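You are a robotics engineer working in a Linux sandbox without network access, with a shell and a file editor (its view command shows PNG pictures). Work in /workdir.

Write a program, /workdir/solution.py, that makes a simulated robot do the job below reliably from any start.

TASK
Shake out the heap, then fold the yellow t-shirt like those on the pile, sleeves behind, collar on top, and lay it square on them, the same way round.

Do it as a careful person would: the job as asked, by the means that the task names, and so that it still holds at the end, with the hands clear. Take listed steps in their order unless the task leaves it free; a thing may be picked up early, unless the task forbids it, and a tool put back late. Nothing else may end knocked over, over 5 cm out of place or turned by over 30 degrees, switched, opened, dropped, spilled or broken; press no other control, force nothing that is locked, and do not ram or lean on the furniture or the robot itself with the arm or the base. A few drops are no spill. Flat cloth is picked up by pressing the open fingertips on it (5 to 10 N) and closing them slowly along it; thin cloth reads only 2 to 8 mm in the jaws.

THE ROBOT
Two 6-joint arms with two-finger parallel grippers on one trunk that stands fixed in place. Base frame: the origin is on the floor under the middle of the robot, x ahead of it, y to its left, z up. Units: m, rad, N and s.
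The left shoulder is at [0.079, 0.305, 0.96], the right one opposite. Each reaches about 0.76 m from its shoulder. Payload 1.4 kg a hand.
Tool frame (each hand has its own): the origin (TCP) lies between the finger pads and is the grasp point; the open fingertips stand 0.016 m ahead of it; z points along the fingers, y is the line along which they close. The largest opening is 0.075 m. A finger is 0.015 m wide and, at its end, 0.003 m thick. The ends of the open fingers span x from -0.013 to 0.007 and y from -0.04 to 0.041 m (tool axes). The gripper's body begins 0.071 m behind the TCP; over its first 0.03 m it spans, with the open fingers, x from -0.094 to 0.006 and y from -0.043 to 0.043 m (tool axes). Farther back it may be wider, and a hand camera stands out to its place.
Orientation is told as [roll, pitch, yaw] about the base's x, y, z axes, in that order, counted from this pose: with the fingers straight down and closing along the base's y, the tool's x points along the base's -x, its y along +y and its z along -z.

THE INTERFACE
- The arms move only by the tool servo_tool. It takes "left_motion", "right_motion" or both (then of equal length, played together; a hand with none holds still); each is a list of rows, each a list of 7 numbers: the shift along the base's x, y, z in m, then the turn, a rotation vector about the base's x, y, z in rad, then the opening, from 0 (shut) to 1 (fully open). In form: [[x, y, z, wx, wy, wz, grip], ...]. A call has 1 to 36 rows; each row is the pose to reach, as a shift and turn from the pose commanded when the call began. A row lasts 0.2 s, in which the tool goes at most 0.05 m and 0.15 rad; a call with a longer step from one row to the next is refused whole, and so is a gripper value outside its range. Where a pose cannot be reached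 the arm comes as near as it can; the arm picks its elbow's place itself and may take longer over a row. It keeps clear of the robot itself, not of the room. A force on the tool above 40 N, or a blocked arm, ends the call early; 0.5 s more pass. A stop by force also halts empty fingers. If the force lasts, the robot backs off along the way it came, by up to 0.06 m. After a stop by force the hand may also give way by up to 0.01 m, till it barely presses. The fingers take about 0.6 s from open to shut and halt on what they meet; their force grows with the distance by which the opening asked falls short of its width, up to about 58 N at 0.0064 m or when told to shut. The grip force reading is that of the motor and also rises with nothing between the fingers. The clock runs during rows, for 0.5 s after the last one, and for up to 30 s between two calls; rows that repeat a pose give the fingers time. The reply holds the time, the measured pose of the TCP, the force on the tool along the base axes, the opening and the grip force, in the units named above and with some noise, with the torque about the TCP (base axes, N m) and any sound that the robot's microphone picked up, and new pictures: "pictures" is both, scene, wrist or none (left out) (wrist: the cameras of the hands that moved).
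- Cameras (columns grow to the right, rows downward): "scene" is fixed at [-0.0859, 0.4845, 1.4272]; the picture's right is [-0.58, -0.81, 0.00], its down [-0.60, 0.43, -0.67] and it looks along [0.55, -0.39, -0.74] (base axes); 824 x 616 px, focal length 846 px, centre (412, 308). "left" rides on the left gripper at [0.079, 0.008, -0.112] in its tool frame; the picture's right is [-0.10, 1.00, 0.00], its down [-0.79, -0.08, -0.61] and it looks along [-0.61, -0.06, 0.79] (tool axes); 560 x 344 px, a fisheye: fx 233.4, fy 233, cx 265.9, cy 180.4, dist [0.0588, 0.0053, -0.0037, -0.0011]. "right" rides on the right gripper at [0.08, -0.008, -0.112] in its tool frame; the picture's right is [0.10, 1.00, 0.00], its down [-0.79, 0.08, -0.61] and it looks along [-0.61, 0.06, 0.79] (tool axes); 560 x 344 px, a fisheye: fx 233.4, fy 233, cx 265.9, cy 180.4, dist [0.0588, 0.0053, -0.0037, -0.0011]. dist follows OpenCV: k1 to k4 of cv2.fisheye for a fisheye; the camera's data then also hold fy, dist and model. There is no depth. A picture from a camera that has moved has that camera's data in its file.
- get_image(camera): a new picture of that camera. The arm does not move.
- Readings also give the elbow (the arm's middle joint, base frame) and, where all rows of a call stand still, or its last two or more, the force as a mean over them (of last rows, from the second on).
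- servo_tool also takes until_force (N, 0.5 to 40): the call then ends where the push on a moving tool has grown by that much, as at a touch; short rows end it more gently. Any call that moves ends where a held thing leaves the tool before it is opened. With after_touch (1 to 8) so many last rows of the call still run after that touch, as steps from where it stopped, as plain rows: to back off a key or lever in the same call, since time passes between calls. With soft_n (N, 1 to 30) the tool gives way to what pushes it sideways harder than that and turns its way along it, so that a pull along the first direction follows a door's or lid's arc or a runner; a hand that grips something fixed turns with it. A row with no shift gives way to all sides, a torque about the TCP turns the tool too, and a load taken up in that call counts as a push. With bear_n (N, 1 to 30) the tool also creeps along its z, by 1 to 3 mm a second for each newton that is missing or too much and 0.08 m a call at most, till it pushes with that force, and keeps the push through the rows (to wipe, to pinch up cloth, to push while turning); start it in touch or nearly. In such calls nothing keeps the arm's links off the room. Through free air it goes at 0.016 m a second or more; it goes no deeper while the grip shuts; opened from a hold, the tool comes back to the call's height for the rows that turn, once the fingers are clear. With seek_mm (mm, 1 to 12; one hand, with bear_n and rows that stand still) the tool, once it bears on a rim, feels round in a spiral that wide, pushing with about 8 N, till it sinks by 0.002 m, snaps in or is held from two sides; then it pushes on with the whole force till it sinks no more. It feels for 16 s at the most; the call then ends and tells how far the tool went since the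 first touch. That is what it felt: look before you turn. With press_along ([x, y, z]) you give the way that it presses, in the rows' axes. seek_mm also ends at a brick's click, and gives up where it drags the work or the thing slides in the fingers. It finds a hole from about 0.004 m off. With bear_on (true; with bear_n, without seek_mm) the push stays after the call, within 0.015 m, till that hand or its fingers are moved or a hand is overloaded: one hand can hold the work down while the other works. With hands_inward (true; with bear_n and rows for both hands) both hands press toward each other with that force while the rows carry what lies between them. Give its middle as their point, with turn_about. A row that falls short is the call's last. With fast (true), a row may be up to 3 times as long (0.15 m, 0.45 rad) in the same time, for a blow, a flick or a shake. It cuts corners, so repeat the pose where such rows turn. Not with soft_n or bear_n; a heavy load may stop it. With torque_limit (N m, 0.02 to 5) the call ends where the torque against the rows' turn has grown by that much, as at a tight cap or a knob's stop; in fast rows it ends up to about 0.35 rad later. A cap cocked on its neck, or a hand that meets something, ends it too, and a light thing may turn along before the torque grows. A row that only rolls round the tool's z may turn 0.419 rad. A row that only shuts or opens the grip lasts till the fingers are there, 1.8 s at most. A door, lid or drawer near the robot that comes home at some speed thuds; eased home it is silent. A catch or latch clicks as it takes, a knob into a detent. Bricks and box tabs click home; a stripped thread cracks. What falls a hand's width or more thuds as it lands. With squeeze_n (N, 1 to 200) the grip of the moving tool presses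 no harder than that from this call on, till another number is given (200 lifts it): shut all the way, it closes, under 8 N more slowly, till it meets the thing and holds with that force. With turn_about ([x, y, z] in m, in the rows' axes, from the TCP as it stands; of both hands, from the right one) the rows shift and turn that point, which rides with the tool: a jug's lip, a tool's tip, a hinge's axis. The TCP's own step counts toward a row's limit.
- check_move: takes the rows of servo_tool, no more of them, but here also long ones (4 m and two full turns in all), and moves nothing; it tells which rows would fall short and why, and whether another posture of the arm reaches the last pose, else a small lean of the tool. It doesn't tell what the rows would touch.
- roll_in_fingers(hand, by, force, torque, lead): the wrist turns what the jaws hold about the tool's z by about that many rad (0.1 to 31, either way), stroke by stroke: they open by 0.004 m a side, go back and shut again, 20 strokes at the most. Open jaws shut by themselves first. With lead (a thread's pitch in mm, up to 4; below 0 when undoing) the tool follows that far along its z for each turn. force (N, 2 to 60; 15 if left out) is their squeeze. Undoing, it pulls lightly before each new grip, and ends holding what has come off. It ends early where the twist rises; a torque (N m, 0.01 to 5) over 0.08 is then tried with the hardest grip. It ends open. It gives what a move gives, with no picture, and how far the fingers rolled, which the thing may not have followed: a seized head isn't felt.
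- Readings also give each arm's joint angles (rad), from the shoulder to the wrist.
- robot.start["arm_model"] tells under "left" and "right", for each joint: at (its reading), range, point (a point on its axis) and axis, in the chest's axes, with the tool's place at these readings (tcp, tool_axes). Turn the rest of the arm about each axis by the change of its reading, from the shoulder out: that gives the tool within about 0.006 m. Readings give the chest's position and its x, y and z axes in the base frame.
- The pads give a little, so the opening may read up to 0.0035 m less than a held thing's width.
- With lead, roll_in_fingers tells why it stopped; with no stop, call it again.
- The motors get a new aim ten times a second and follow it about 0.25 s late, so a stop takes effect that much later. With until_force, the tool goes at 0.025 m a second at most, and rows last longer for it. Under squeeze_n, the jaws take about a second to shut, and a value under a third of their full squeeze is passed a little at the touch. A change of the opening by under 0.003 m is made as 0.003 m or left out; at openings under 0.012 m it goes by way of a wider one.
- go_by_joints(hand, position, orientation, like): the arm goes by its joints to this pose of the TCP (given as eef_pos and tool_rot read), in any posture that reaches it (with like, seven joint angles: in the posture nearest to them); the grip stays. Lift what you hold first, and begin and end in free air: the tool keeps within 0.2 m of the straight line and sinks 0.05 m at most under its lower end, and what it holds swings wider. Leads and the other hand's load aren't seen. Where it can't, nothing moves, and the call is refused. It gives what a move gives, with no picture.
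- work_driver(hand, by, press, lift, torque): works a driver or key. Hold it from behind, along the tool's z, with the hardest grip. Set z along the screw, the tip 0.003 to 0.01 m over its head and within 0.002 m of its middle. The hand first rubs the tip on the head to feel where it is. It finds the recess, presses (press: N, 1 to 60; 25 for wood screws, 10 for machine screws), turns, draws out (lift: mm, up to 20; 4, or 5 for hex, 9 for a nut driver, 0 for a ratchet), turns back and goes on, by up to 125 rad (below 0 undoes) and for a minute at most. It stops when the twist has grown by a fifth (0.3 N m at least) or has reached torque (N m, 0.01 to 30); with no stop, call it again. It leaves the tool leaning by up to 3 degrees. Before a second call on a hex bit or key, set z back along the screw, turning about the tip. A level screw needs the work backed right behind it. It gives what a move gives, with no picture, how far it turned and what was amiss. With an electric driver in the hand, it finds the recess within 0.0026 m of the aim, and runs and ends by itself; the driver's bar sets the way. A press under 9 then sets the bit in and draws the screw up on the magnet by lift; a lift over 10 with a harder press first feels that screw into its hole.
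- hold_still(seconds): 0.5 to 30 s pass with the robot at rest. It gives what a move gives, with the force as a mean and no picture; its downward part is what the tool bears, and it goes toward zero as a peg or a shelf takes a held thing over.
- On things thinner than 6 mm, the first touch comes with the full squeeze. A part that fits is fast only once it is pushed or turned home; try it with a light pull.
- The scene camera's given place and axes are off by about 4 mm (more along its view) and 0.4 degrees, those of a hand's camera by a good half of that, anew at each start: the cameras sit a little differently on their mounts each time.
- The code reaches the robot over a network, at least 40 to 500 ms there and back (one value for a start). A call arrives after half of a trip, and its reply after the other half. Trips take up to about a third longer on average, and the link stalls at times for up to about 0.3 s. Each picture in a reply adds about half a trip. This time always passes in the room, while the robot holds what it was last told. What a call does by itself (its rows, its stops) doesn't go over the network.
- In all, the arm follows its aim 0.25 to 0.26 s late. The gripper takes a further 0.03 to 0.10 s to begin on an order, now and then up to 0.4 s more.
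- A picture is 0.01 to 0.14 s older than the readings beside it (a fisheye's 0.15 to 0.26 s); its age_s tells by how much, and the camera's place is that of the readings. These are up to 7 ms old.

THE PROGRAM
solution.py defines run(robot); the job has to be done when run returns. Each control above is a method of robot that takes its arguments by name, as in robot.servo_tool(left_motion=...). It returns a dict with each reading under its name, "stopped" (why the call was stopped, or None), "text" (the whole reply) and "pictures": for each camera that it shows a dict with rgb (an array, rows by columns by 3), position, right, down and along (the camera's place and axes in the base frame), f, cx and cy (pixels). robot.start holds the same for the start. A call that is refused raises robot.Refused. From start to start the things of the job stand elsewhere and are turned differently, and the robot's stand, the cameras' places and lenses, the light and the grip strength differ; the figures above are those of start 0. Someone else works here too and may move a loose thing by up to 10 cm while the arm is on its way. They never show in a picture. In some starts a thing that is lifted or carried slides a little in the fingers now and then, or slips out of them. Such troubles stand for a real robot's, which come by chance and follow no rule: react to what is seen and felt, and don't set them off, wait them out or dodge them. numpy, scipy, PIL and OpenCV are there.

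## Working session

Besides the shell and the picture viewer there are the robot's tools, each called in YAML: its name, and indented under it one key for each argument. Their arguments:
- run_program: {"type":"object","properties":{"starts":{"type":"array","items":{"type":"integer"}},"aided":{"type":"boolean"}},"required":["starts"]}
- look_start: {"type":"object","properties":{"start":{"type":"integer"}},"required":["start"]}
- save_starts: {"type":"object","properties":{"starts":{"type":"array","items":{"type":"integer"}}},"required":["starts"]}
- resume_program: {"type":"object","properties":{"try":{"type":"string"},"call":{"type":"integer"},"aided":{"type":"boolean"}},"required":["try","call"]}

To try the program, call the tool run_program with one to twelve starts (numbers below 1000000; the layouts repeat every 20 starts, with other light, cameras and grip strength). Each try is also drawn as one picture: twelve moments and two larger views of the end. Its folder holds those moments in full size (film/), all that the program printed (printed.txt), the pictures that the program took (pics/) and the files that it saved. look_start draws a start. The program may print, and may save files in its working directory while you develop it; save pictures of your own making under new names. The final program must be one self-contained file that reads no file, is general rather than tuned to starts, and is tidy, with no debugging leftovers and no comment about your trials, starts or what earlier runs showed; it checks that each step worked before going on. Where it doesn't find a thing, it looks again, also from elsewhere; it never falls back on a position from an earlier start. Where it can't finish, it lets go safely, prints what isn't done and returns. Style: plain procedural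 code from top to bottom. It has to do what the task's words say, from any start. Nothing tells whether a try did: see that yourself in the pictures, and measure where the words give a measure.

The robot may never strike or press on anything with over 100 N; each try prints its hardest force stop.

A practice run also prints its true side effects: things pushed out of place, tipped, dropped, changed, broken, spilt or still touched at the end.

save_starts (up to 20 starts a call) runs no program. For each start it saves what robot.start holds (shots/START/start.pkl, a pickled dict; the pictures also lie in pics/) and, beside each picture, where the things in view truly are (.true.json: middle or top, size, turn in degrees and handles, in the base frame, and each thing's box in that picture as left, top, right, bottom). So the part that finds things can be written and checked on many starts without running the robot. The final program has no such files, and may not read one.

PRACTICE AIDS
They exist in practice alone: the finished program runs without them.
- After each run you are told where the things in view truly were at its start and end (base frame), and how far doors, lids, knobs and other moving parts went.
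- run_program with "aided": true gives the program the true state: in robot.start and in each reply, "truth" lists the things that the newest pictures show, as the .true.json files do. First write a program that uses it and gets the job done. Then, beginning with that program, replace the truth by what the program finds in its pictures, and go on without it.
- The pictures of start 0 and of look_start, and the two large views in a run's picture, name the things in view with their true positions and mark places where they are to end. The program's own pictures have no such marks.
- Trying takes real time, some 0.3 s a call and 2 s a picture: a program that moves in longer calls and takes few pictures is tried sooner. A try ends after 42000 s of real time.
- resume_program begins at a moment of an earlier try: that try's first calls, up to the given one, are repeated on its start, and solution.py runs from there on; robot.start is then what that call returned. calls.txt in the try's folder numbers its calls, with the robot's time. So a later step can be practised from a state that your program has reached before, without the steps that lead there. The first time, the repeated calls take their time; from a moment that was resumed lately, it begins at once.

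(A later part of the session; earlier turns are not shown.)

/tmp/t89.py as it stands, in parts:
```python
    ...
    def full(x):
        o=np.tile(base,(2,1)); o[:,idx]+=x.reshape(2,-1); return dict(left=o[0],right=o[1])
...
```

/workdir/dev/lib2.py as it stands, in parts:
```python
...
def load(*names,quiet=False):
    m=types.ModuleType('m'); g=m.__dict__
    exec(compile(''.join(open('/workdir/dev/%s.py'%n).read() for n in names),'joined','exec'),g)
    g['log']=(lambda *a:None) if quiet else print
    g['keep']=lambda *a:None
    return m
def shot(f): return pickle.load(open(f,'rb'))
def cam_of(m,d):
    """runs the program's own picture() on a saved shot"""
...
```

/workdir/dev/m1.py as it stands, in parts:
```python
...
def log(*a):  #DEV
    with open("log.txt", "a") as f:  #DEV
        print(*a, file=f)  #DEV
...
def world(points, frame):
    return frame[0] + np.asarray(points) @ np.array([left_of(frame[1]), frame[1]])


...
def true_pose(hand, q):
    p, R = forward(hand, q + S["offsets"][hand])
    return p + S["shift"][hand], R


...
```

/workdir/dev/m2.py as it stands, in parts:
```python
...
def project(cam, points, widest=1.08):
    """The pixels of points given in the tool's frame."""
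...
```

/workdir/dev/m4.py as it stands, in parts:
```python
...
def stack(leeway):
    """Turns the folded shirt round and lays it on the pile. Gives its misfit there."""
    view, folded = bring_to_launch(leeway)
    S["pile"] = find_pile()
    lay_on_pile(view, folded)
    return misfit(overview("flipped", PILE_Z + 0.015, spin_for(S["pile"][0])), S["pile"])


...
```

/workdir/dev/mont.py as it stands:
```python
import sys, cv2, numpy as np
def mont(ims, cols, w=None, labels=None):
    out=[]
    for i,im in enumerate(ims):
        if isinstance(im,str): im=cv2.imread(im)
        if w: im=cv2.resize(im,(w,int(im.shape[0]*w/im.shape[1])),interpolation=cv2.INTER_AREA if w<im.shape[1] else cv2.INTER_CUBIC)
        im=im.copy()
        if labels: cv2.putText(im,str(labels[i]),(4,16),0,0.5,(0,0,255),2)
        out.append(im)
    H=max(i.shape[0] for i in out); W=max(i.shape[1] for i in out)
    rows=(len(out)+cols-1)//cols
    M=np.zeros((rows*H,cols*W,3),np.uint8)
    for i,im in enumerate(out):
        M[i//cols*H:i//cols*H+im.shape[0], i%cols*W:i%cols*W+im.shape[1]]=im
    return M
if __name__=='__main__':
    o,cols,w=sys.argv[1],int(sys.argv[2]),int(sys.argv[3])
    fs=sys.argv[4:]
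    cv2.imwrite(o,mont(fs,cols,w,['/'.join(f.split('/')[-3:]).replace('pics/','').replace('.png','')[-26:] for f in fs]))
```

run_program:
  starts: [121,124,125,128,129,130,131,133,135,136,137,138]

```text
start 121: the program ran to its end; ended at 521 s after 268 calls; force stops 0; side effects: none; picture: runs/050_start121/film.png
truly, at the start (base frame, m): yellow t-shirt middle [0.314, 0.372, 0.767], its own corners (two of the hem, then the upper outer ends) [[0.301, 0.428, 0.742], [0.244, 0.367, 0.742], [0.228, 0.327, 0.741], [0.363, 0.45, 0.741]], the middle of its top edge [0.335, 0.27, 0.749], 20% lying open; folded white t-shirt middle [0.046, 0.622, 0.771], turned -60.0 degrees
truly, at the end (base frame, m): yellow t-shirt middle [0.493, 0.255, 0.746], its own corners (two of the hem, then the upper outer ends) [[0.357, 0.465, 0.743], [0.251, 0.179, 0.752], [0.536, 0.001, 0.761], [0.664, 0.435, 0.747]], the middle of its top edge [0.491, 0.244, 0.748], 72% lying open
While shaking out: an arm fell short of its goal
While letting go: an arm fell short of its goal
While letting go: an arm fell short of its goal
While letting go: an arm fell short of its goal
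While shaking out: an arm fell short of its goal
While letting go: an arm fell short of its goal
While letting go: an arm fell short of its goal
While letting go: an arm fell short of its goal
While shaking out: an arm fell short of its goal
A step failed: the shirt would not lie flat
The shirt is not folded and stacked.

start 124: the program ran to its end; ended at 652 s after 331 calls; force stops 0; side effects: none; picture: runs/050_start124/film.png
truly, at the start (base frame, m): yellow t-shirt middle [0.31, 0.371, 0.767], its own corners (two of the hem, then the upper outer ends) [[0.28, 0.42, 0.742], [0.244, 0.345, 0.742], [0.241, 0.302, 0.741], [0.333, 0.46, 0.741]], the middle of its top edge [0.36, 0.28, 0.749], 20% lying open; folded white t-shirt middle [0.089, 0.601, 0.771], turned -22.0 degrees; folded blue t-shirt middle [0.09, 0.611, 0.75], turned -24.0 degrees
truly, at the end (base frame, m): yellow t-shirt middle [0.083, 0.596, 0.795], its own corners (two of the hem, then the upper outer ends) [[0.045, 0.723, 0.81], [0.171, 0.667, 0.789], [0.071, 0.616, 0.794], [0.119, 0.612, 0.8]], the middle of its top edge [0.119, 0.7, 0.794], 29% lying open
While shaking out: the shirt's edge is out of reach

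start 125: the program ran to its end; ended at 421 s after 185 calls; force stops 0; side effects: none; picture: runs/050_start125/film.png
truly, at the start (base frame, m): yellow t-shirt middle [0.315, 0.372, 0.767], its own corners (two of the hem, then the upper outer ends) [[0.305, 0.428, 0.742], [0.244, 0.371, 0.742], [0.226, 0.332, 0.741], [0.368, 0.447, 0.741]], the middle of its top edge [0.33, 0.269, 0.749], 21% lying open
truly, at the end (base frame, m): yellow t-shirt middle [-0.011, 0.62, 0.796], its own corners (two of the hem, then the upper outer ends) [[0.082, 0.718, 0.791], [0.098, 0.635, 0.799], [-0.007, 0.66, 0.797], [0.025, 0.594, 0.799]], the middle of its top edge [0.06, 0.691, 0.804], 28% lying open

start 128: the program ran to its end; ended at 553 s after 285 calls; force stops 0; side effects: none; picture: runs/050_start128/film.png
truly, at the start (base frame, m): yellow t-shirt middle [0.31, 0.371, 0.767], its own corners (two of the hem, then the upper outer ends) [[0.281, 0.42, 0.742], [0.244, 0.346, 0.742], [0.24, 0.302, 0.741], [0.333, 0.46, 0.741]], the middle of its top edge [0.36, 0.28, 0.749], 20% lying open; folded white t-shirt middle [0.069, 0.629, 0.771], turned -72.0 degrees; folded blue t-shirt middle [0.073, 0.638, 0.75], turned -75.0 degrees
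truly, at the end (base frame, m): yellow t-shirt middle [0.06, 0.628, 0.795], its own corners (two of the hem, then the upper outer ends) [[0.118, 0.675, 0.789], [0.158, 0.644, 0.789], [0.091, 0.665, 0.806], [0.095, 0.667, 0.801]], the middle of its top edge [0.171, 0.666, 0.783], 28% lying open

start 129: the program ran to its end; ended at 547 s after 270 calls; force stops 0; side effects: none; picture: runs/050_start129/film.png
truly, at the start (base frame, m): yellow t-shirt middle [0.33, 0.357, 0.767], its own corners (two of the hem, then the upper outer ends) [[0.386, 0.367, 0.742], [0.328, 0.427, 0.742], [0.289, 0.446, 0.741], [0.405, 0.305, 0.741]], the middle of its top edge [0.226, 0.341, 0.749], 20% lying open; folded white t-shirt middle [0.035, 0.639, 0.771], turned -63.0 degrees; folded blue t-shirt middle [0.041, 0.647, 0.75], turned -66.0 degrees
truly, at the end (base frame, m): yellow t-shirt middle [0.48, 0.209, 0.745], its own corners (two of the hem, then the upper outer ends) [[0.206, 0.157, 0.752], [0.339, 0.44, 0.742], [0.654, 0.313, 0.741], [0.5, 0.027, 0.741]], the middle of its top edge [0.656, 0.126, 0.745], 94% lying open; folded white t-shirt middle [0.035, 0.639, 0.771], turned -63.0 degrees; folded blue t-shirt middle [0.041, 0.647, 0.75], turned -66.0 degrees
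A step failed: the shirt would not lie flat
The shirt is not folded and stacked.

start 130: the program ran to its end; ended at 393 s after 199 calls; force stops 0; side effects: none; picture: runs/050_start130/film.png
truly, at the start (base frame, m): yellow t-shirt middle [0.326, 0.348, 0.767], its own corners (two of the hem, then the upper outer ends) [[0.378, 0.322, 0.742], [0.368, 0.405, 0.742], [0.347, 0.444, 0.741], [0.355, 0.261, 0.741]], the middle of its top edge [0.234, 0.397, 0.749], 20% lying open; folded white t-shirt middle [0.048, 0.572, 0.771], turned -40.0 degrees; folded blue t-shirt middle [0.05, 0.586, 0.75], turned -42.0 degrees
truly, at the end (base frame, m): yellow t-shirt middle [0.042, 0.58, 0.797], its own corners (two of the hem, then the upper outer ends) [[0.076, 0.681, 0.797], [0.122, 0.638, 0.787], [0.088, 0.619, 0.813], [0.086, 0.628, 0.799]], the middle of its top edge [0.111, 0.662, 0.793], 26% lying open

start 131: the program ran to its end; ended at 522 s after 249 calls; force stops 0; side effects: none; picture: runs/050_start131/film.png
truly, at the start (base frame, m): yellow t-shirt middle [0.324, 0.346, 0.767], its own corners (two of the hem, then the upper outer ends) [[0.369, 0.31, 0.742], [0.376, 0.393, 0.742], [0.364, 0.435, 0.741], [0.335, 0.255, 0.741]], the middle of its top edge [0.244, 0.413, 0.749], 20% lying open; folded white t-shirt middle [0.095, 0.602, 0.771], turned -44.0 degrees; folded blue t-shirt middle [0.099, 0.612, 0.75], turned -47.0 degrees
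truly, at the end (base frame, m): yellow t-shirt middle [0.087, 0.6, 0.797], its own corners (two of the hem, then the upper outer ends) [[0.128, 0.74, 0.784], [0.163, 0.655, 0.796], [0.126, 0.611, 0.796], [0.115, 0.642, 0.8]], the middle of its top edge [0.181, 0.657, 0.79], 26% lying open

start 133: the program ran to its end; ended at 323 s after 173 calls; force stops 0; side effects: none; picture: runs/050_start133/film.png
truly, at the start (base frame, m): yellow t-shirt middle [0.317, 0.342, 0.767], its own corners (two of the hem, then the upper outer ends) [[0.339, 0.289, 0.742], [0.386, 0.358, 0.742], [0.396, 0.4, 0.741], [0.281, 0.258, 0.741]], the middle of its top edge [0.281, 0.44, 0.749], 20% lying open; folded white t-shirt middle [0.04, 0.641, 0.771], turned -53.0 degrees; folded blue t-shirt middle [0.05, 0.645, 0.75], turned -56.0 degrees
truly, at the end (base frame, m): yellow t-shirt middle [0.04, 0.635, 0.796], its own corners (two of the hem, then the upper outer ends) [[0.057, 0.755, 0.792], [0.143, 0.67, 0.801], [0.051, 0.665, 0.809], [0.023, 0.661, 0.793]], the middle of its top edge [0.128, 0.698, 0.783], 28% lying open

start 135: the program ran to its end; ended at 586 s after 298 calls; force stops 0; side effects: none; picture: runs/050_start135/film.png
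truly, at the start (base frame, m): yellow t-shirt middle [0.305, 0.368, 0.767], its own corners (two of the hem, then the upper outer ends) [[0.26, 0.403, 0.742], [0.253, 0.32, 0.742], [0.266, 0.278, 0.741], [0.293, 0.459, 0.741]], the middle of its top edge [0.386, 0.302, 0.749], 20% lying open; folded white t-shirt middle [0.031, 0.655, 0.771], turned -27.0 degrees
truly, at the end (base frame, m): yellow t-shirt middle [0.015, 0.64, 0.796], its own corners (two of the hem, then the upper outer ends) [[0.0, 0.676, 0.786], [0.088, 0.682, 0.787], [0.043, 0.709, 0.805], [0.046, 0.723, 0.792]], the middle of its top edge [0.074, 0.756, 0.783], 31% lying open
The shirt does not lie neatly on the pile.

start 136: the program ran to its end; ended at 647 s after 308 calls; force stops 0; side effects: none; picture: runs/050_start136/film.png
truly, at the start (base frame, m): yellow t-shirt middle [0.33, 0.357, 0.767], its own corners (two of the hem, then the upper outer ends) [[0.386, 0.368, 0.742], [0.327, 0.427, 0.742], [0.288, 0.445, 0.741], [0.406, 0.306, 0.741]], the middle of its top edge [0.227, 0.34, 0.749], 20% lying open; folded white t-shirt middle [0.066, 0.591, 0.771], turned -40.0 degrees; folded blue t-shirt middle [0.069, 0.605, 0.75], turned -42.0 degrees
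truly, at the end (base frame, m): yellow t-shirt middle [0.056, 0.591, 0.797], its own corners (two of the hem, then the upper outer ends) [[0.054, 0.674, 0.788], [0.115, 0.614, 0.783], [0.105, 0.641, 0.783], [0.058, 0.648, 0.783]], the middle of its top edge [0.157, 0.667, 0.779], 31% lying open

start 137: the program ran to its end; ended at 321 s after 174 calls; force stops 0; side effects: none; picture: runs/050_start137/film.png
truly, at the start (base frame, m): yellow t-shirt middle [0.302, 0.35, 0.767], its own corners (two of the hem, then the upper outer ends) [[0.258, 0.313, 0.742], [0.338, 0.289, 0.742], [0.381, 0.293, 0.741], [0.21, 0.358, 0.741]], the middle of its top edge [0.383, 0.415, 0.749], 20% lying open; folded white t-shirt middle [0.049, 0.563, 0.771], turned -23.0 degrees; folded blue t-shirt middle [0.049, 0.574, 0.75], turned -26.0 degrees
truly, at the end (base frame, m): yellow t-shirt middle [0.046, 0.573, 0.799], its own corners (two of the hem, then the upper outer ends) [[0.059, 0.696, 0.783], [0.134, 0.645, 0.789], [0.052, 0.584, 0.811], [0.059, 0.607, 0.799]], the middle of its top edge [0.078, 0.668, 0.787], 26% lying open

start 138: the program ran to its end; ended at 575 s after 308 calls; force stops 0; side effects: none; picture: runs/050_start138/film.png
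truly, at the start (base frame, m): yellow t-shirt middle [0.317, 0.342, 0.767], its own corners (two of the hem, then the upper outer ends) [[0.337, 0.289, 0.742], [0.386, 0.356, 0.742], [0.398, 0.398, 0.741], [0.278, 0.259, 0.741]], the middle of its top edge [0.284, 0.441, 0.749], 20% lying open; folded white t-shirt middle [0.032, 0.614, 0.771], turned -32.0 degrees; folded blue t-shirt middle [0.031, 0.63, 0.75], turned -35.0 degrees
truly, at the end (base frame, m): yellow t-shirt middle [0.026, 0.615, 0.797], its own corners (two of the hem, then the upper outer ends) [[0.074, 0.699, 0.796], [0.113, 0.657, 0.791], [0.026, 0.667, 0.804], [0.034, 0.694, 0.793]], the middle of its top edge [0.084, 0.705, 0.785], 28% lying open
While shaking out: the shirt slipped out of the fingers
```

```bash
cd /workdir; ls runs | tail -14; cat dev/story.py | head -40; python dev/story.py 050 2>&1 | cut -c1-420
```

```text
048_start114
048_start119
050_start121
050_start124
050_start125
050_start128
050_start129
050_start130
050_start131
050_start133
050_start135
050_start136
050_start137
050_start138
import sys,re
for d in sys.argv[1:]:
    t=0; out=[]
    for l in open(d+'/log.txt'):
        m=re.match(r'  t=([\d.]+)',l)
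        if m: t=float(m[1]); continue
        l=re.sub(r'array\(|np\.float\d+','',l.strip())
        if l.startswith('MOVE'): out.append('%d:%s'%(t,l.split()[1]))
        elif l.startswith('EMPTY'): out.append('E'+''.join(h[0] for h in re.findall('left|right',l)))
        elif l.startswith('TROUBLE'): out.append('!(%s)'%l[8:].replace('a move was ','').replace('stopped: stopped in ','')[:48])
        elif l.startswith('FLAT'): out.append('[%s]'%' '.join(l.split()[2:9:2]))
        elif l.startswith('STATE') and 'hem None' not in l: out.append('H%s'%('+' if float(l.split()[-1])>0.002 else '-' if float(l.split()[-1])<0.0003 else '?'))
        elif l.startswith(('HALF','FINAL','CHECK')): out.append(l[:70])
        elif 'Error' in l and 'raise' not in l: out.append(l[:60])
    print(d.split('_')[-1],' '.join(out),'| end %d'%t)
Traceback (most recent call last):
  File "/workdir/dev/story.py", line 4, in <module>
    for l in open(d+'/log.txt'):
             ~~~~^^^^^^^^^^^^^^
FileNotFoundError: [Errno 2] No such file or directory: '050/log.txt'
```

```bash
cd /workdir; python dev/story.py runs/050_* 2>&1 | cut -c1-900; for d in runs/050_*; do echo $d $(grep -h '^eps' $d/log.txt | tail -1) $(grep -h 'MISFIT' $d/log.txt); done; cat /tmp/t74.py
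```

```text
start121 3:tip 32:tip 64:pair 93:pair H- 121:hem !(an arm fell short of its goal) !(an arm fell short of its goal) !(an arm fell short of its goal) H- 149:tip 179:pair 206:pair Er H- 237:hem H- [0.924 1.00 0.353 0.00] 269:tip 296:pair Er 327:pair 353:pair 380:tip 410:tip 437:pair 463:pair 492:pair Er !(the shirt would not lie flat) | end 520
start124 3:tip 30:tip 59:pair 84:pair H- 110:hem Er !(the shirt's edge is out of reach) H- 131:hem H- [0.937 1.00 0.378 0.00] 163:shoulders El 201:tip 228:pair 253:pair H- 281:hem H+ 309:change H- 347:hem H- [0.856 1.00 0.396 0.00] 376:tip 406:pair H- 433:hem Er H- [1.000 1.00 0.419 0.34] 472:corner 489:sleeve 508:corner 526:sleeve 545:half HALF [0.188 0.217] [-0.093  0.157] [0.095 0.374] 565:flip CHECK sizes [0.005 0.003] out [0.003 0.004 0.01  0.002] print -0.000 586:tow CHECK sizes [ 0.01  -0.005] out [0.009 0.009 0.007 0.002] print 0.003 616:lay FINAL edges [ 0.01   0.01   0.005 -0.006] turn 0.01 CHECK sizes [ 0.02  -0.001] out [0.007 0.009 0.008 0.003] print 0.004 | end 651
start125 4:tip 40:tip 76:pair 107:pair 137:pair H- 172:hem H- [1.000 1.00 0.411 0.44] 203:corner 223:sleeve 247:corner 266:sleeve 289:half HALF [0.188 0.228] [-0.098  0.158] [0.089 0.386] 312:flip CHECK sizes [-0.003 -0.006] out [0.006 0.002 0.012 0.001] print -0.003 338:tow CHECK sizes [-0.008 -0.007] out [0.002 0.003 0.012 0.004] print -0.001 377:lay FINAL edges [ 0.007  0.005  0.009 -0.011] turn -0.07 CHECK sizes [ 0.01  -0.001] out [0.008 0.002 0.012 0.002] print 0.002 | end 420
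start128 4:tip 30:tip 57:pair 84:tip 112:tip 140:pair 167:pair 193:pair 222:tip 249:pair 276:pair El H- 309:hem H- [1.000 1.00 0.393 0.17] 335:hem El H- [1.000 1.00 0.423 0.32] 370:corner 388:sleeve 407:corner 426:sleeve 446:half HALF [0.189 0.21 ] [-0.088  0.163] [0.101 0.373] 465:flip CHECK sizes [0.01  0.009] out [0.018 0.004 0.008 0.003] print -0.013 486:tow CHECK sizes [0.012 0.003] out [0.015 0.005 0.008 0.003] print -0.013 515:lay FINAL edges [0.009 0.    0.011 0.002] turn 0.09 CHECK sizes [0.01  0.007] out [0.003 0.005 0.008 0.003] print -0.008 | end 552
start129 3:tip 36:tip 65:pair H- 93:hem H+ 123:change H- 163:hem El El H- [0.996 0.82 0.399 0.00] 208:shoulders H- 240:hem H- [0.934 0.83 0.398 0.00] 269:hem El H- [0.959 0.37 0.406 0.00] 304:tip 333:tip 365:pair 397:pair 428:pair 457:tip 491:pair H- 521:hem !(the shirt would not lie flat) | end 547
start130 3:tip 31:tip 61:pair 89:pair H- 115:hem H+ 140:change H- 179:hem H- [1.000 1.00 0.418 0.18] 209:corner 227:sleeve 245:corner 262:sleeve 280:half Elr HALF [0.191 0.214] [-0.092  0.167] [0.098 0.38 ] 308:flip CHECK sizes [ 0.007 -0.003] out [0.012 0.005 0.009 0.003] print -0.005 330:tow CHECK sizes [ 0.005 -0.009] out [0.011 0.008 0.008 0.001] print -0.005 358:lay FINAL edges [ 0.014 -0.007  0.008 -0.017] turn 0.07 CHECK sizes [ 0.009 -0.008] out [0.006 0.011 0.006 0.004] print -0.001 | end 392
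start131 3:tip 34:tip 64:pair 95:pair El H- 133:hem H+ 163:change H- 212:hem H- [0.969 1.00 0.369 0.00] 247:shoulders H- 280:hem El H- [1.000 1.00 0.424 0.22] 319:corner El 344:sleeve 365:corner 384:sleeve 404:half HALF [0.175 0.213] [-0.082  0.163] [0.094 0.376] 424:flip CHECK sizes [ 0.004 -0.001] out [0.004 0.006 0.011 0.003] print -0.016 449:tow CHECK sizes [ 0.005 -0.006] out [0.006 0.009 0.006 0.004] print -0.013 481:lay FINAL edges [-0.002  0.005  0.004 -0.001] turn -0.07 CHECK sizes [ 0.004 -0.001] out [0.004 0.007 0.008 0.002] print -0.015 | end 521
start133 3:tip 31:tip 59:pair El 89:pair H- 120:hem H- [1.000 0.97 0.418 0.33] 145:corner 163:sleeve 183:corner 200:sleeve 218:half HALF [0.185 0.215] [-0.095  0.15 ] [0.091 0.365] 237:flip CHECK sizes [0.017 0.001] out [0.019 0.005 0.012 0.002] print -0.019 257:tow CHECK sizes [0.026 0.005] out [0.02  0.003 0.008 0.003] print -0.016 288:lay FINAL edges [ 0.001  0.009  0.006 -0.001] turn 0.07 CHECK sizes [0.009 0.003] out [0.007 0.006 0.014 0.003] print -0.015 | end 322
start135 3:tip 30:tip 57:tip 83:tip 110:pair 137:tip 167:tip 197:tip 226:tip 255:pair 284:pair H- 312:hem H+ 338:change H- 375:hem H- [1.000 1.00 0.409 0.17] 405:corner 422:sleeve 440:corner 458:sleeve 475:half HALF [0.194 0.227] [-0.096  0.138] [0.098 0.365] 497:flip CHECK sizes [0.003 0.022] out [0.006 0.004 0.01  0.006] print 0.003 519:tow CHECK sizes [0.003 0.022] out [0.005 0.004 0.01  0.007] print 0.006 549:lay FINAL edges [0.011 0.006 0.008 0.014] turn 0.02 CHECK sizes [0.017 0.024] out [0.003 0.012 0.006 0.005] print 0.008 | end 585
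start136 3:tip 32:tip 63:pair H- 92:pair H- 124:hem El H+ 158:change H- 201:hem El H- [0.967 1.00 0.355 0.00] 240:shoulders H- 273:hem H- [1.000 1.00 0.412 0.00] 302:hem H- [1.000 1.00 0.395 0.02] 332:tip 362:pair 390:pair H- 418:hem H- [1.000 1.00 0.414 0.23] 447:corner 465:sleeve El 492:corner 510:sleeve 530:half HALF [0.192 0.236] [-0.092  0.145] [0.099 0.381] 551:flip CHECK sizes [0.012 0.021] out [0.005 0.012 0.009 0.005] print -0.011 575:tow CHECK sizes [0.008 0.011] out [0.006 0.008 0.006 0.002] print -0.004 606:lay FINAL edges [0.005 0.01  0.014 0.006] turn -0.10 CHECK sizes [0.01  0.018] out [0.004 0.01  0.008 0.001] print -0.012 | end 646
start137 4:tip 31:tip 58:pair 89:pair H- 118:hem H- [1.000 1.00 0.405 0.32] 144:corner 160:sleeve El 183:corner 200:sleeve 217:half HALF [0.187 0.215] [-0.096  0.145] [0.09 0.36] 238:flip CHECK sizes [-0.005 -0.002] out [0.005 0.005 0.007 0.007] print 0.004 259:tow CHECK sizes [-0.003 -0.   ] out [0.005 0.005 0.011 0.004] print 0.003 286:lay FINAL edges [ 0.005 -0.011  0.011 -0.015] turn 0.04 CHECK sizes [-0.005 -0.004] out [0.003 0.005 0.012 0.003] print 0.008 | end 321
start138 3:tip 31:tip 60:pair H- 85:hem 116:hem Er !(the shirt slipped out of the fingers) 148:tip 178:pair 206:pair H- 234:pair 262:tip 290:tip 319:pair 343:pair H- 374:hem H- [1.000 1.00 0.415 0.18] 399:corner 416:sleeve 436:corner 453:sleeve 471:half HALF [0.195 0.214] [-0.096  0.153] [0.099 0.367] 490:flip CHECK sizes [0.005 0.003] out [0.005 0.003 0.009 0.002] print 0.003 512:tow CHECK sizes [ 0.005 -0.002] out [0.007 0.003 0.007 0.003] print 0.003 541:lay FINAL edges [ 0.005  0.006  0.007 -0.006] turn -0.03 CHECK sizes [ 0.011 -0.001] out [0.006 0.002 0.008 0.002] print 0.005 | end 575
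runs/050_start121 eps [ 0.06 -0.006 0.008]
runs/050_start124 eps [-0.012 -0.018 0.04 ] MISFIT 0.89
runs/050_start125 eps [ 0.064 -0.022 -0.023] MISFIT 0.73
runs/050_start128 eps [ 0.043 0.047 -0.043] MISFIT 0.61
runs/050_start129 eps [ 0.074 0.016 -0.071]
runs/050_start130 eps [-0.04 0.005 -0.014] MISFIT 0.79
runs/050_start131 eps [0.054 0.012 0.036] MISFIT 0.74
runs/050_start133 eps [0.105 0.005 0.002] MISFIT 0.81
runs/050_start135 eps [-0.044 0.003 -0.008] MISFIT 1.03
runs/050_start136 eps [ 0.041 0.009 -0.027] MISFIT 0.79
runs/050_start137 eps [-0.005 0.034 0.035] MISFIT 0.73
runs/050_start138 eps [ 0.059 -0.01 -0.001] MISFIT 0.49
import sys; sys.path.insert(0,'/workdir/dev')
from lib2 import *
import final
m=final.m; ims=[];names=[]
for r in sys.argv[1:]:
    fs=sorted(glob.glob(r+'/shot_*_left_flipped.pkl'))[:3]
    hs=sorted(glob.glob(r+'/shot_*_left_half.pkl'))[:1]
    if len(fs)<3: continue
    for k,f in enumerate(fs):
        d=shot(f); cam=cam_of(m,d); z=0.797 if k==2 else 0.755
        v=m.read_view([cam],z); fr=m.find_folded(v,'yellow')
        if k==2:
            dp=shot(sorted(glob.glob(r+'/shot_*_left_pile.pkl'))[-1]); cp=cam_of(m,dp); cam=cam_of(m,d)
            fr=m.find_folded(m.read_view([cp],m.PILE_Z-0.01),'pale')
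        im,P=final.rect(cam,d['eps'],fr,z,0.17,0.0011)
        cv2.rectangle(im,P((0.0945,0.1145)),P((-0.0945,-0.1145)),(0,0,255),1)
        ims.append(im); names.append(r[-3:]+' '+f.split('_')[-3])
cv2.imwrite('/workdir/view/a.png',mont(ims,6,None,names))
```

```bash
cd /workdir; cat > /tmp/fin.py <<'E'
"""the final look at each run, rectified about the pile"""
import sys; sys.path.insert(0,'/workdir/dev')
from lib2 import *
m=load('m1','m2',quiet=True); ims=[];names=[]
for r in sys.argv[2:]:
    fs=sorted(glob.glob(r+'/shot_*_left_flipped.pkl'))
    if not fs: continue
    d=shot(fs[-1]); cam=cam_of(m,d); fr=d['seen_pile']
    if fr is None: continue
    s=0.0009; st=np.arange(0.17,-0.17,-s); W=m.world(np.stack(np.meshgrid(st,st),-1),fr)
    p,R=m.true_pose('left',cam['joints'])
    pix=m.project(cam,(np.dstack([W,np.full(W.shape[:2],0.797)])-p)@R).astype(np.float32)
    im=cv2.remap(cam['rgb'],pix[...,0],pix[...,1],cv2.INTER_CUBIC)
    P=lambda q:(int((0.17-q[0])/s),int((0.17-q[1])/s))
    cv2.rectangle(im,P((0.0945,0.1145)),P((-0.0945,-0.1145)),(0,0,255),1)
    ims.append(im); names.append(r[-3:])
cv2.imwrite('/workdir/view/a.png',mont(ims,int(sys.argv[1]),None,names))
E
python /tmp/fin.py 5 runs/050_*
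```

```text
(no output)
```

View /workdir/view/a.png

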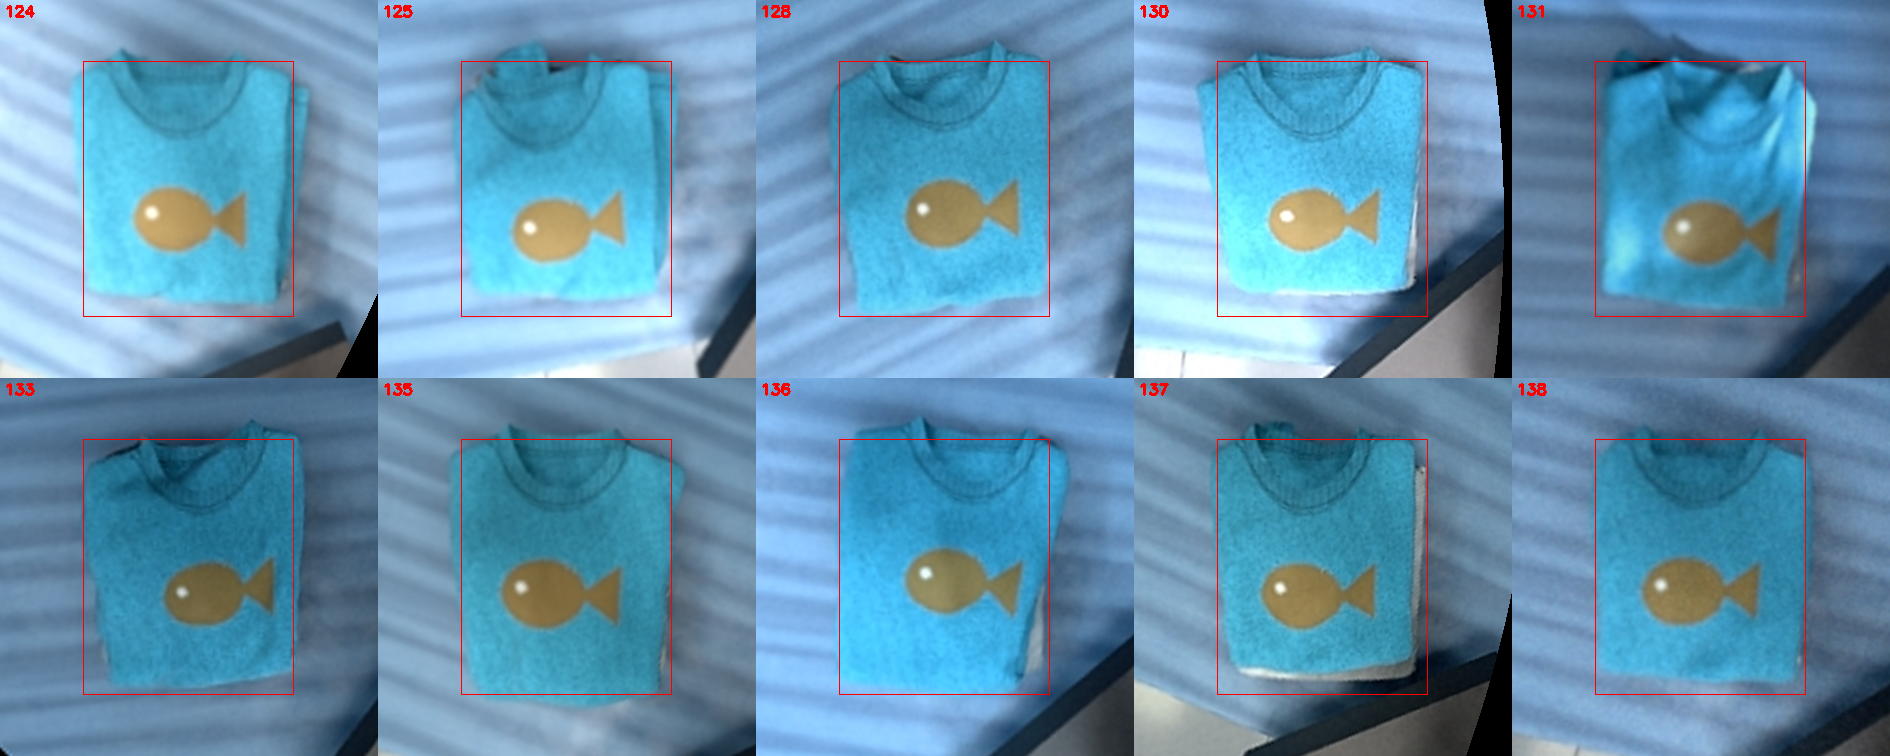

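```bash
cd /workdir; grep -n -B14 -A22 'TROUBLE' runs/050_start121/log.txt | sed -n 1,60p | cut -c1-260; cat runs/050_start121/printed.txt | head -20; grep -c TROUBLE runs/050_start121/log.txt
```

```text
117-STATE pair hem ((array([0.426, 0.067]), array([0.406, 0.914])), np.float64(0.31069599289337485)) area 0.097 print 0.0
118-   room 0.035
119-MOVE hem
120-   room 0.035
121-PINCH left (array([0.299, 0.114]), array([0.406, 0.914])) (-0.42388528703985784, array([0.164, 0.025])) r 0.301 opening 0.040
122-PINCH right (array([0.547, 0.007]), array([0.406, 0.914])) (2.6015056284792455, array([ 0.467, -0.171])) r 0.576 opening 0.040
123-  t=128.5 (15s) left to [0.297 0.115 0.817] y-0.4 [0.2 0. ] err [-0.004  0.     0.001] [0.004 0.007 0.015] F [-1.2, 0.6, 0.3] open 0.04   
124-  t=128.5 (15s) right to [0.547 0.007 0.82 ] y2.4 [ 0.5 -0.2] err [-0.001 -0.002  0.031] [ 0.017 -0.007 -0.014] F [-2.5, -3.4, 1.4] open 0.0403  ['row 25 (row 25: the arm would meet the other arm; short by 0.026 m and 0.0 rad)'] 
125-shift left [-0.006 -0.   ] agree 0.99
126-shift right [-0.006  0.026] agree 0.97
127-  t=130.1 (3s) right to [0.543 0.032 0.82 ] y2.4 [ 0.5 -0.2] err [ 0.004 -0.028  0.03 ] [ 0.022  0.064 -0.06 ] F [-2.1, -3.8, 2.6] open 0.0403  ['row 1 (row 1: the arm would meet the other arm; short by 0.041 m and 0.087 rad)'] 
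128-shift again right [-0.006  0.026] agree 0.97
129-  t=131.4 (3s) left to [0.291 0.115 0.755] y-0.4 [0.1 0.1] err [0.002 0.    0.034] [ 0.001 -0.006 -0.006] F [-3.0, 2.9, 1.6] open 0.04   
130-  t=131.4 (3s) right to [0.543 0.032 0.758] y2.7 [ 0.5 -0.2] err [ 0.003 -0.027  0.09 ] [ 0.161  0.02  -0.305] F [3.8, 2.9, 0.0] open 0.0403  ['row 1 (row 1: the arm would meet the other arm; short by 0.021 m and 0.105 rad)'] 
131:TROUBLE an arm fell short of its goal
132-  t=133.1 (4s) left to [0.289 0.114 0.898] y-0.4 [0.1 0.1] err [ 0.003  0.001 -0.093] [ 0.001  0.002 -0.006] F [-0.5, 3.1, -1.6] open 0.0351  ['row 5 (row 5: the arm would meet the other arm; short by 0.012 m and 0.0 rad)'] 
133-  t=134.3 (3s) left to [0.288 0.113 0.914] y-0.4 [0.1 0.1] err [ 0.003  0.002 -0.109] [-0.  0.  0.] F [1.0, -0.5, -2.7] open 0.0351  ['row 3 (row 3: the arm would meet the other arm; short by 0.004 m and 0.0 rad)'] 
134-  t=135.6 (3s) left to [0.288 0.113 0.915] y-0.4 [0.1 0.1] err [ 0.003  0.002 -0.109] [-0.  0.  0.] F [1.0, 0.3, -2.4] open 0.0351  ['row 3 (row 3: the arm would meet the other arm; short by 0.004 m and 0.0 rad)'] 
135-  t=136.8 (4s) left to [0.292 0.114 0.806] y-0.4 [0.1 0.1] err [ 0. -0.  0.] [-0.  0.  0.] F [0.5, -0.2, -2.2] open 0.0382   
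136-  t=136.8 (4s) right to [0.546 0.005 0.848] y2.4 [ 0.5 -0.2] err [0.001 0.001 0.   ] [-0.002 -0.001  0.003] F [1.1, 0.7, 0.9] open 0.0372   
137-eps [ 0.056 -0.009  0.   ]
138-  t=138.3 (4s) left to [0.411 0.205 1.239] y1.7 [ 0.7 -0.2] err [-0.115 -0.091 -0.427] [ 0.988  0.219 -1.973] F [-1.3, 0.1, -1.9] open 0.0083  ['row 1 (row 1: the arm would meet the other arm; short by 0.017 m and 0.087 rad)'] 
139-  t=138.3 (4s) right to [ 0.38 -0.23  0.98] y0.3 [0. 0.] err [ 0.165  0.212 -0.124] [-0.54  -0.126  1.898] F [-3.5, -2.1, -1.5] open 0.0083   
140:TROUBLE an arm fell short of its goal
141-  t=139.9 (4s) left to [0.293 0.113 0.921] y-0.4 [0.1 0. ] err [-0.004  0.004 -0.085] [0.017 0.025 0.009] F [1.0, 0.8, -6.0] open 0.0351  ['row 5 (row 5: the arm would meet the other arm; short by 0.004 m and 0.0 rad)'] 
142-  t=141.2 (3s) left to [0.287 0.115 0.945] y-0.4 [0.1 0.1] err [ 0.002  0.002 -0.109] [ 0. -0. -0.] F [-0.9, 0.3, -5.3] open 0.0351  ['row 3 (row 3: the arm would meet the other arm; short by 0.004 m and 0.0 rad)'] 
143-  t=142.2 (3s) left to [0.287 0.115 0.945] y-0.4 [0.1 0.1] err [ 0.003  0.002 -0.109] [ 0. -0. -0.] F [-0.1, -0.3, -5.4] open 0.0351  ['row 2 (row 2: the arm would meet the other arm; short by 0.003 m and 0.0 rad)'] 
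144-  t=143.7 (4s) left to [0.289 0.117 0.836] y-0.4 [0.1 0.1] err [ 0.001 -0.001  0.001] [-0.005 -0.006 -0.   ] F [0.9, -0.6, -0.9] open 0.0382   
145-  t=143.7 (4s) right to [ 0.545 -0.018  0.856] y2.2 [ 0.4 -0.2] err [ 0.    -0.     0.001] [ 0.004 -0.001 -0.008] F [6.0, 2.8, 1.8] open 0.0374   
146-eps [ 0.056 -0.009  0.   ]
147-  t=144.7 (3s) left to [0.411 0.205 1.239] y1.7 [ 0.7 -0.2] err [-0.11  -0.096 -0.392] [ 0.964  0.228 -1.902] F [-0.9, -0.8, -3.1] open 0.0086  ['row 1 (row 1: the arm would meet the other arm; short by 0.011 m and 0.07 rad)'] 
148-  t=144.7 (3s) right to [ 0.38 -0.23  0.98] y0.3 [0. 0.] err [ 0.16   0.192 -0.114] [-0.487 -0.131  1.773] F [-7.2, -6.4, 0.4] open 0.007   
149:TROUBLE an arm fell short of its goal
150-eps [ 0.056 -0.009  0.   ]
151-  t=149.0 (10s) left to [0.411 0.205 1.239] y1.7 [ 0.7 -0.2] err [ 0.003 -0.001 -0.   ] [ 0.005 -0.009  0.012] F [0.6, -0.2, -2.0] open 0.0086   
152-  t=149.0 (10s) right to [ 0.38 -0.23  0.98] y0.3 [0. 0.] err [-0.    -0.002 -0.002] [-0.003  0.001  0.   ] F [4.9, 1.2, 1.0] open 0.007   
153-SNAP 20 after_failed left None None None None
154-   hem? [0.564 0.008] [0.282 0.132] score 1.54 body 1.00 straight 0.14 flank 0.69 width 0.308 seam 0.064
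155-STATE failed hem ((array([0.423, 0.07 ]), array([0.403, 0.915])), np.float64(0.3080584360149873)) area 0.096 print 0.0
156-   room 0.034
157-   room 0.042
158-MOVE tip
159-PINCH left (array([0.282, 0.132]), array([0.984, 0.177])) (-1.3930375405977402, array([0.089, 0.016])) r 0.280 opening 0.051
160-  t=155.7 (14s) left to [0.287 0.136 0.816] y-1.4 [0.1 0. ] err [-0.003 -0.     0.002] [-0.004 -0.001  0.012] F [-0.6, 0.5, 2.6] open 0.0515   
161-shift left [-0.004 -0.   ] agree 0.98
162-  t=157.5 (20s) left to [0.283 0.136 0.755] y-1.4 [0.1 0. ] err [0.    0.    0.004] [ 0.004 -0.    -0.   ] F [-1.3, 1.4, 19.0] open 0.0512   
163-  t=158.4 (24s) left to [0.283 0.136 0.758] y-1.4 [0.1 0. ] err [ 0.001 -0.     0.   ] [ 0.002 -0.003 -0.   ] F [3.0, -3.5, 6.9] open 0.0512   
164-  t=160.0 (47s) left to [0.309 0.141 0.758] y-1.4 [0.1 0. ] err [ 0.     0.001 -0.   ] [ 0.004 -0.001  0.002] F [-4.5, 1.6, 2.3] open 0.0021   
165-  t=162.6 (69s) left to [0.36  0.353 1.08 ] y-0.6 [0.6 0.6] err [ 0.    -0.001 -0.004] [-0.002  0.018 -0.004] F [0.4, -0.4, -3.3] open 0.0021   
166-  t=165.1 (59s) left to [0.42 0.6  1.34] y0.0 [1. 1.] err [-0.     0.001 -0.   ] [0.014 0.005 0.009] F [-4.1, -2.5, -8.6] open 0.0021   
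167-  t=168.0 (62s) left to [0.42 0.6  1.34] y0.0 [1. 1.] err [ 0.001  0.002 -0.001] [-0.008 -0.01   0.004] F [-3.6, -2.4, -7.5] open 0.0021   
168-SNAP 22 hang scene None None None None
169-  t=170.8 (56s) left to [0.42  0.37  1.044] y0.0 [0.5 0.7] err [ 0.001 -0.001  0.004] [-0.001 -0.015 -0.006] F [-4.0, 3.4, -2.9] open 0.0021   
170-  t=173.5 (62s) left to [0.42  0.07  0.782] y0.0 [0.  0.4] err [-0.001  0.002 -0.   ] [ 0.013  0.006 -0.008] F [-7.8, 5.9, 0.9] open 0.0021   
171-  t=175.7 (32s) left to [0.419 0.039 0.9  ] y-0.0 [0.2 0.3] err [ 0.002 -0.001 -0.002] [-0.004 -0.001  0.011] F [8.5, -7.0, 1.0] open 0.0351   
--
524-  t=506.7 (73s) right to [0.546 0.025 0.755] y0.7 [0.3 0.5] err [0.01  0.004 0.01 ] [ 0.024 -0.046  0.006] F [7.9, 1.3, 5.7] open 0.0016   
525-  t=508.9 (68s) left to [0.327 0.433 1.01 ] y0.2 [0.3 0.2] err [ 0.002 -0.004 -0.002] [-0.02   0.001  0.001] F [-2.1, -1.8, -3.0] open 0.0023   
526-  t=508.9 (68s) right to [0.404 0.061 1.015] y0.2 [0.3 0.6] err [0.001 0.001 0.001] [-0.005 -0.014  0.013] F [8.0, 4.9, 2.7] open 0.0016   
527-  t=511.1 (60s) left to [0.312 0.497 1.21 ] y-0.2 [0.5 0.5] err [-0.001  0.001  0.001] [ 0.001 -0.004 -0.003] F [-3.3, -2.9, -7.7] open 0.0023   
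While shaking out: an arm fell short of its goal
While letting go: an arm fell short of its goal
While letting go: an arm fell short of its goal
While letting go: an arm fell short of its goal
While shaking out: an arm fell short of its goal
While letting go: an arm fell short of its goal
While letting go: an arm fell short of its goal
While letting go: an arm fell short of its goal
While shaking out: an arm fell short of its goal
A step failed: the shirt would not lie flat
The shirt is not folded and stacked.
4
```

```bash
cd /workdir; cat dev/after.py; python - <<'E'
import re,glob,numpy as np
for d in ('124','136','138'):
    L=[(float(m[1]),float(m[2])) for m in re.finditer(r't=([\d.]+) \((\d+)s\)',open(f'runs/050_start{d}/log.txt').read())]
    L=np.array(sorted(set(L))); 
    print(d,[int(L[(L[:,0]>=a)&(L[:,0]<a+100),1].sum()/ (min(a+100,L[-1,0])-a)) for a in range(0,int(L[-1,0]),100)], 'max call',L[:,1].max(), 'sum',L[:,1].sum())
E
```

```text
"""after.py cols scale runs[:from:to]... -> table views after each move"""
import sys; sys.path.insert(0,'/workdir/dev')
from lib2 import *
m=load('m1','m2',quiet=True); ims=[]; names=[]
for a in sys.argv[3:]:
    r,*t=a.split(':'); t=[int(x) for x in t] or [0,9999]
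    for f in sorted(glob.glob(r+'/shot_*_left_after_*.pkl')):
        d=shot(f)
        if not t[0]<=d['t']<=t[1] or d['tag']=='after_None': continue
        v=m.read_view([cam_of(m,d)],0.746); im=np.ascontiguousarray(v['top'][...,::-1])
        tr=truth_of(d)
        if tr:
            for k,c in enumerate(tr['own_corners']): cv2.circle(im,px(c),3,((0,0,255),(0,0,255),(255,0,0),(255,0,0))[k],-1)
            cv2.circle(im,px(tr['neck']),3,(0,255,0),-1)
        ims.append(crop(im,0.16,0.8,-0.1,0.62,float(sys.argv[2]))); names.append('%s %d %s'%(r[-2:],d['t'],d['tag'][6:]))
cv2.imwrite('/workdir/view/a.png',mont(ims,int(sys.argv[1]),None,names))
124 [18, 16, 14, 20, 17, 11, 11] max call 113.0 sum 10537.0
136 [17, 18, 14, 18, 15, 13, 11] max call 115.0 sum 10231.0
138 [15, 16, 12, 17, 14, 21] max call 139.0 sum 9379.0
```

```bash
cd /workdir; python dev/after.py 11 0.5 runs/050_start121 runs/050_start129 runs/050_start135:0:380
```

```text
(no output)
```

View /workdir/view/a.png

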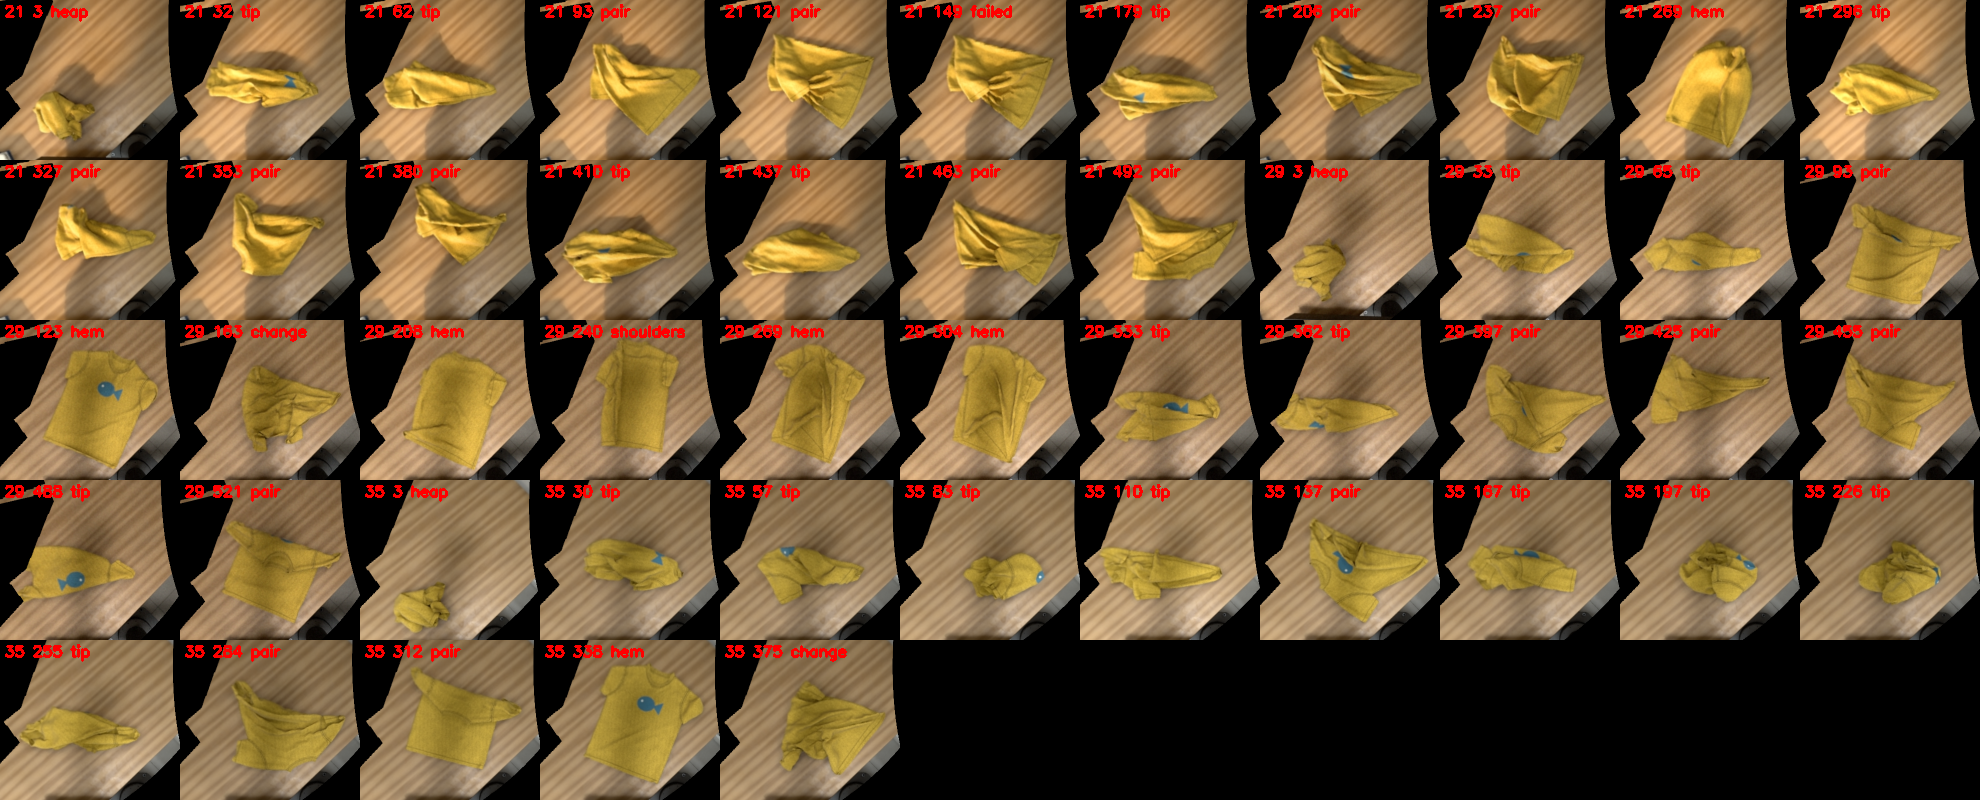

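```bash
cd /workdir; ls runs/050_start131 runs/050_start131/film | grep -v shot_ | tr '\n' ' '; python - <<'E'
import cv2
im=cv2.imread('runs/050_start131/film.png'); print(im.shape)
E
```

```text
runs/050_start131: calls.txt film film.png log.txt pics printed.txt solution.py  runs/050_start131/film: 00_0s.png 01_22s.png 02_53s.png 03_76s.png 04_114s.png 05_138s.png 06_184s.png 07_235s.png 08_302s.png 09_366s.png 10_487s.png 11_522s.png (1000, 1280, 3)
```

View /workdir/runs/050_start131/film.png

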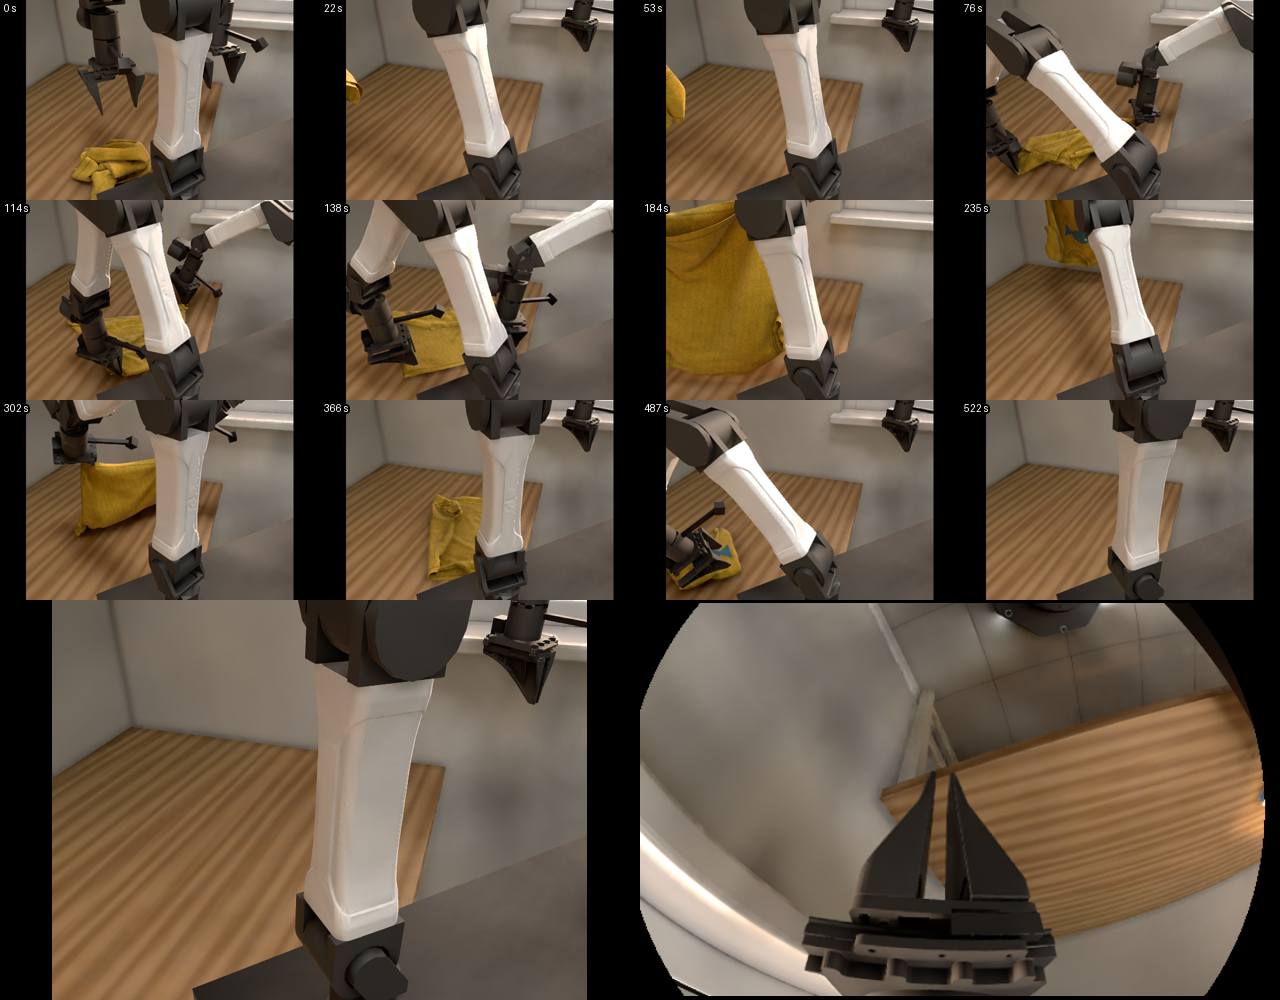

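```bash
cd /workdir; python - <<'E'
import sys; sys.path.insert(0,'/workdir/dev')
from lib2 import *
ims=[];names=[]
for r in sorted(glob.glob('runs/050_*')):
    f=glob.glob(r+'/shot_*released.pkl')
    if not f: continue
    d=shot(f[-1]); ims.append(np.ascontiguousarray(d['cam']['rgb'][:300,60:500,::-1])); names.append(r[-3:])
cv2.imwrite('view/a.png',mont(ims,4,None,names))
E
```

```text
(no output)
```

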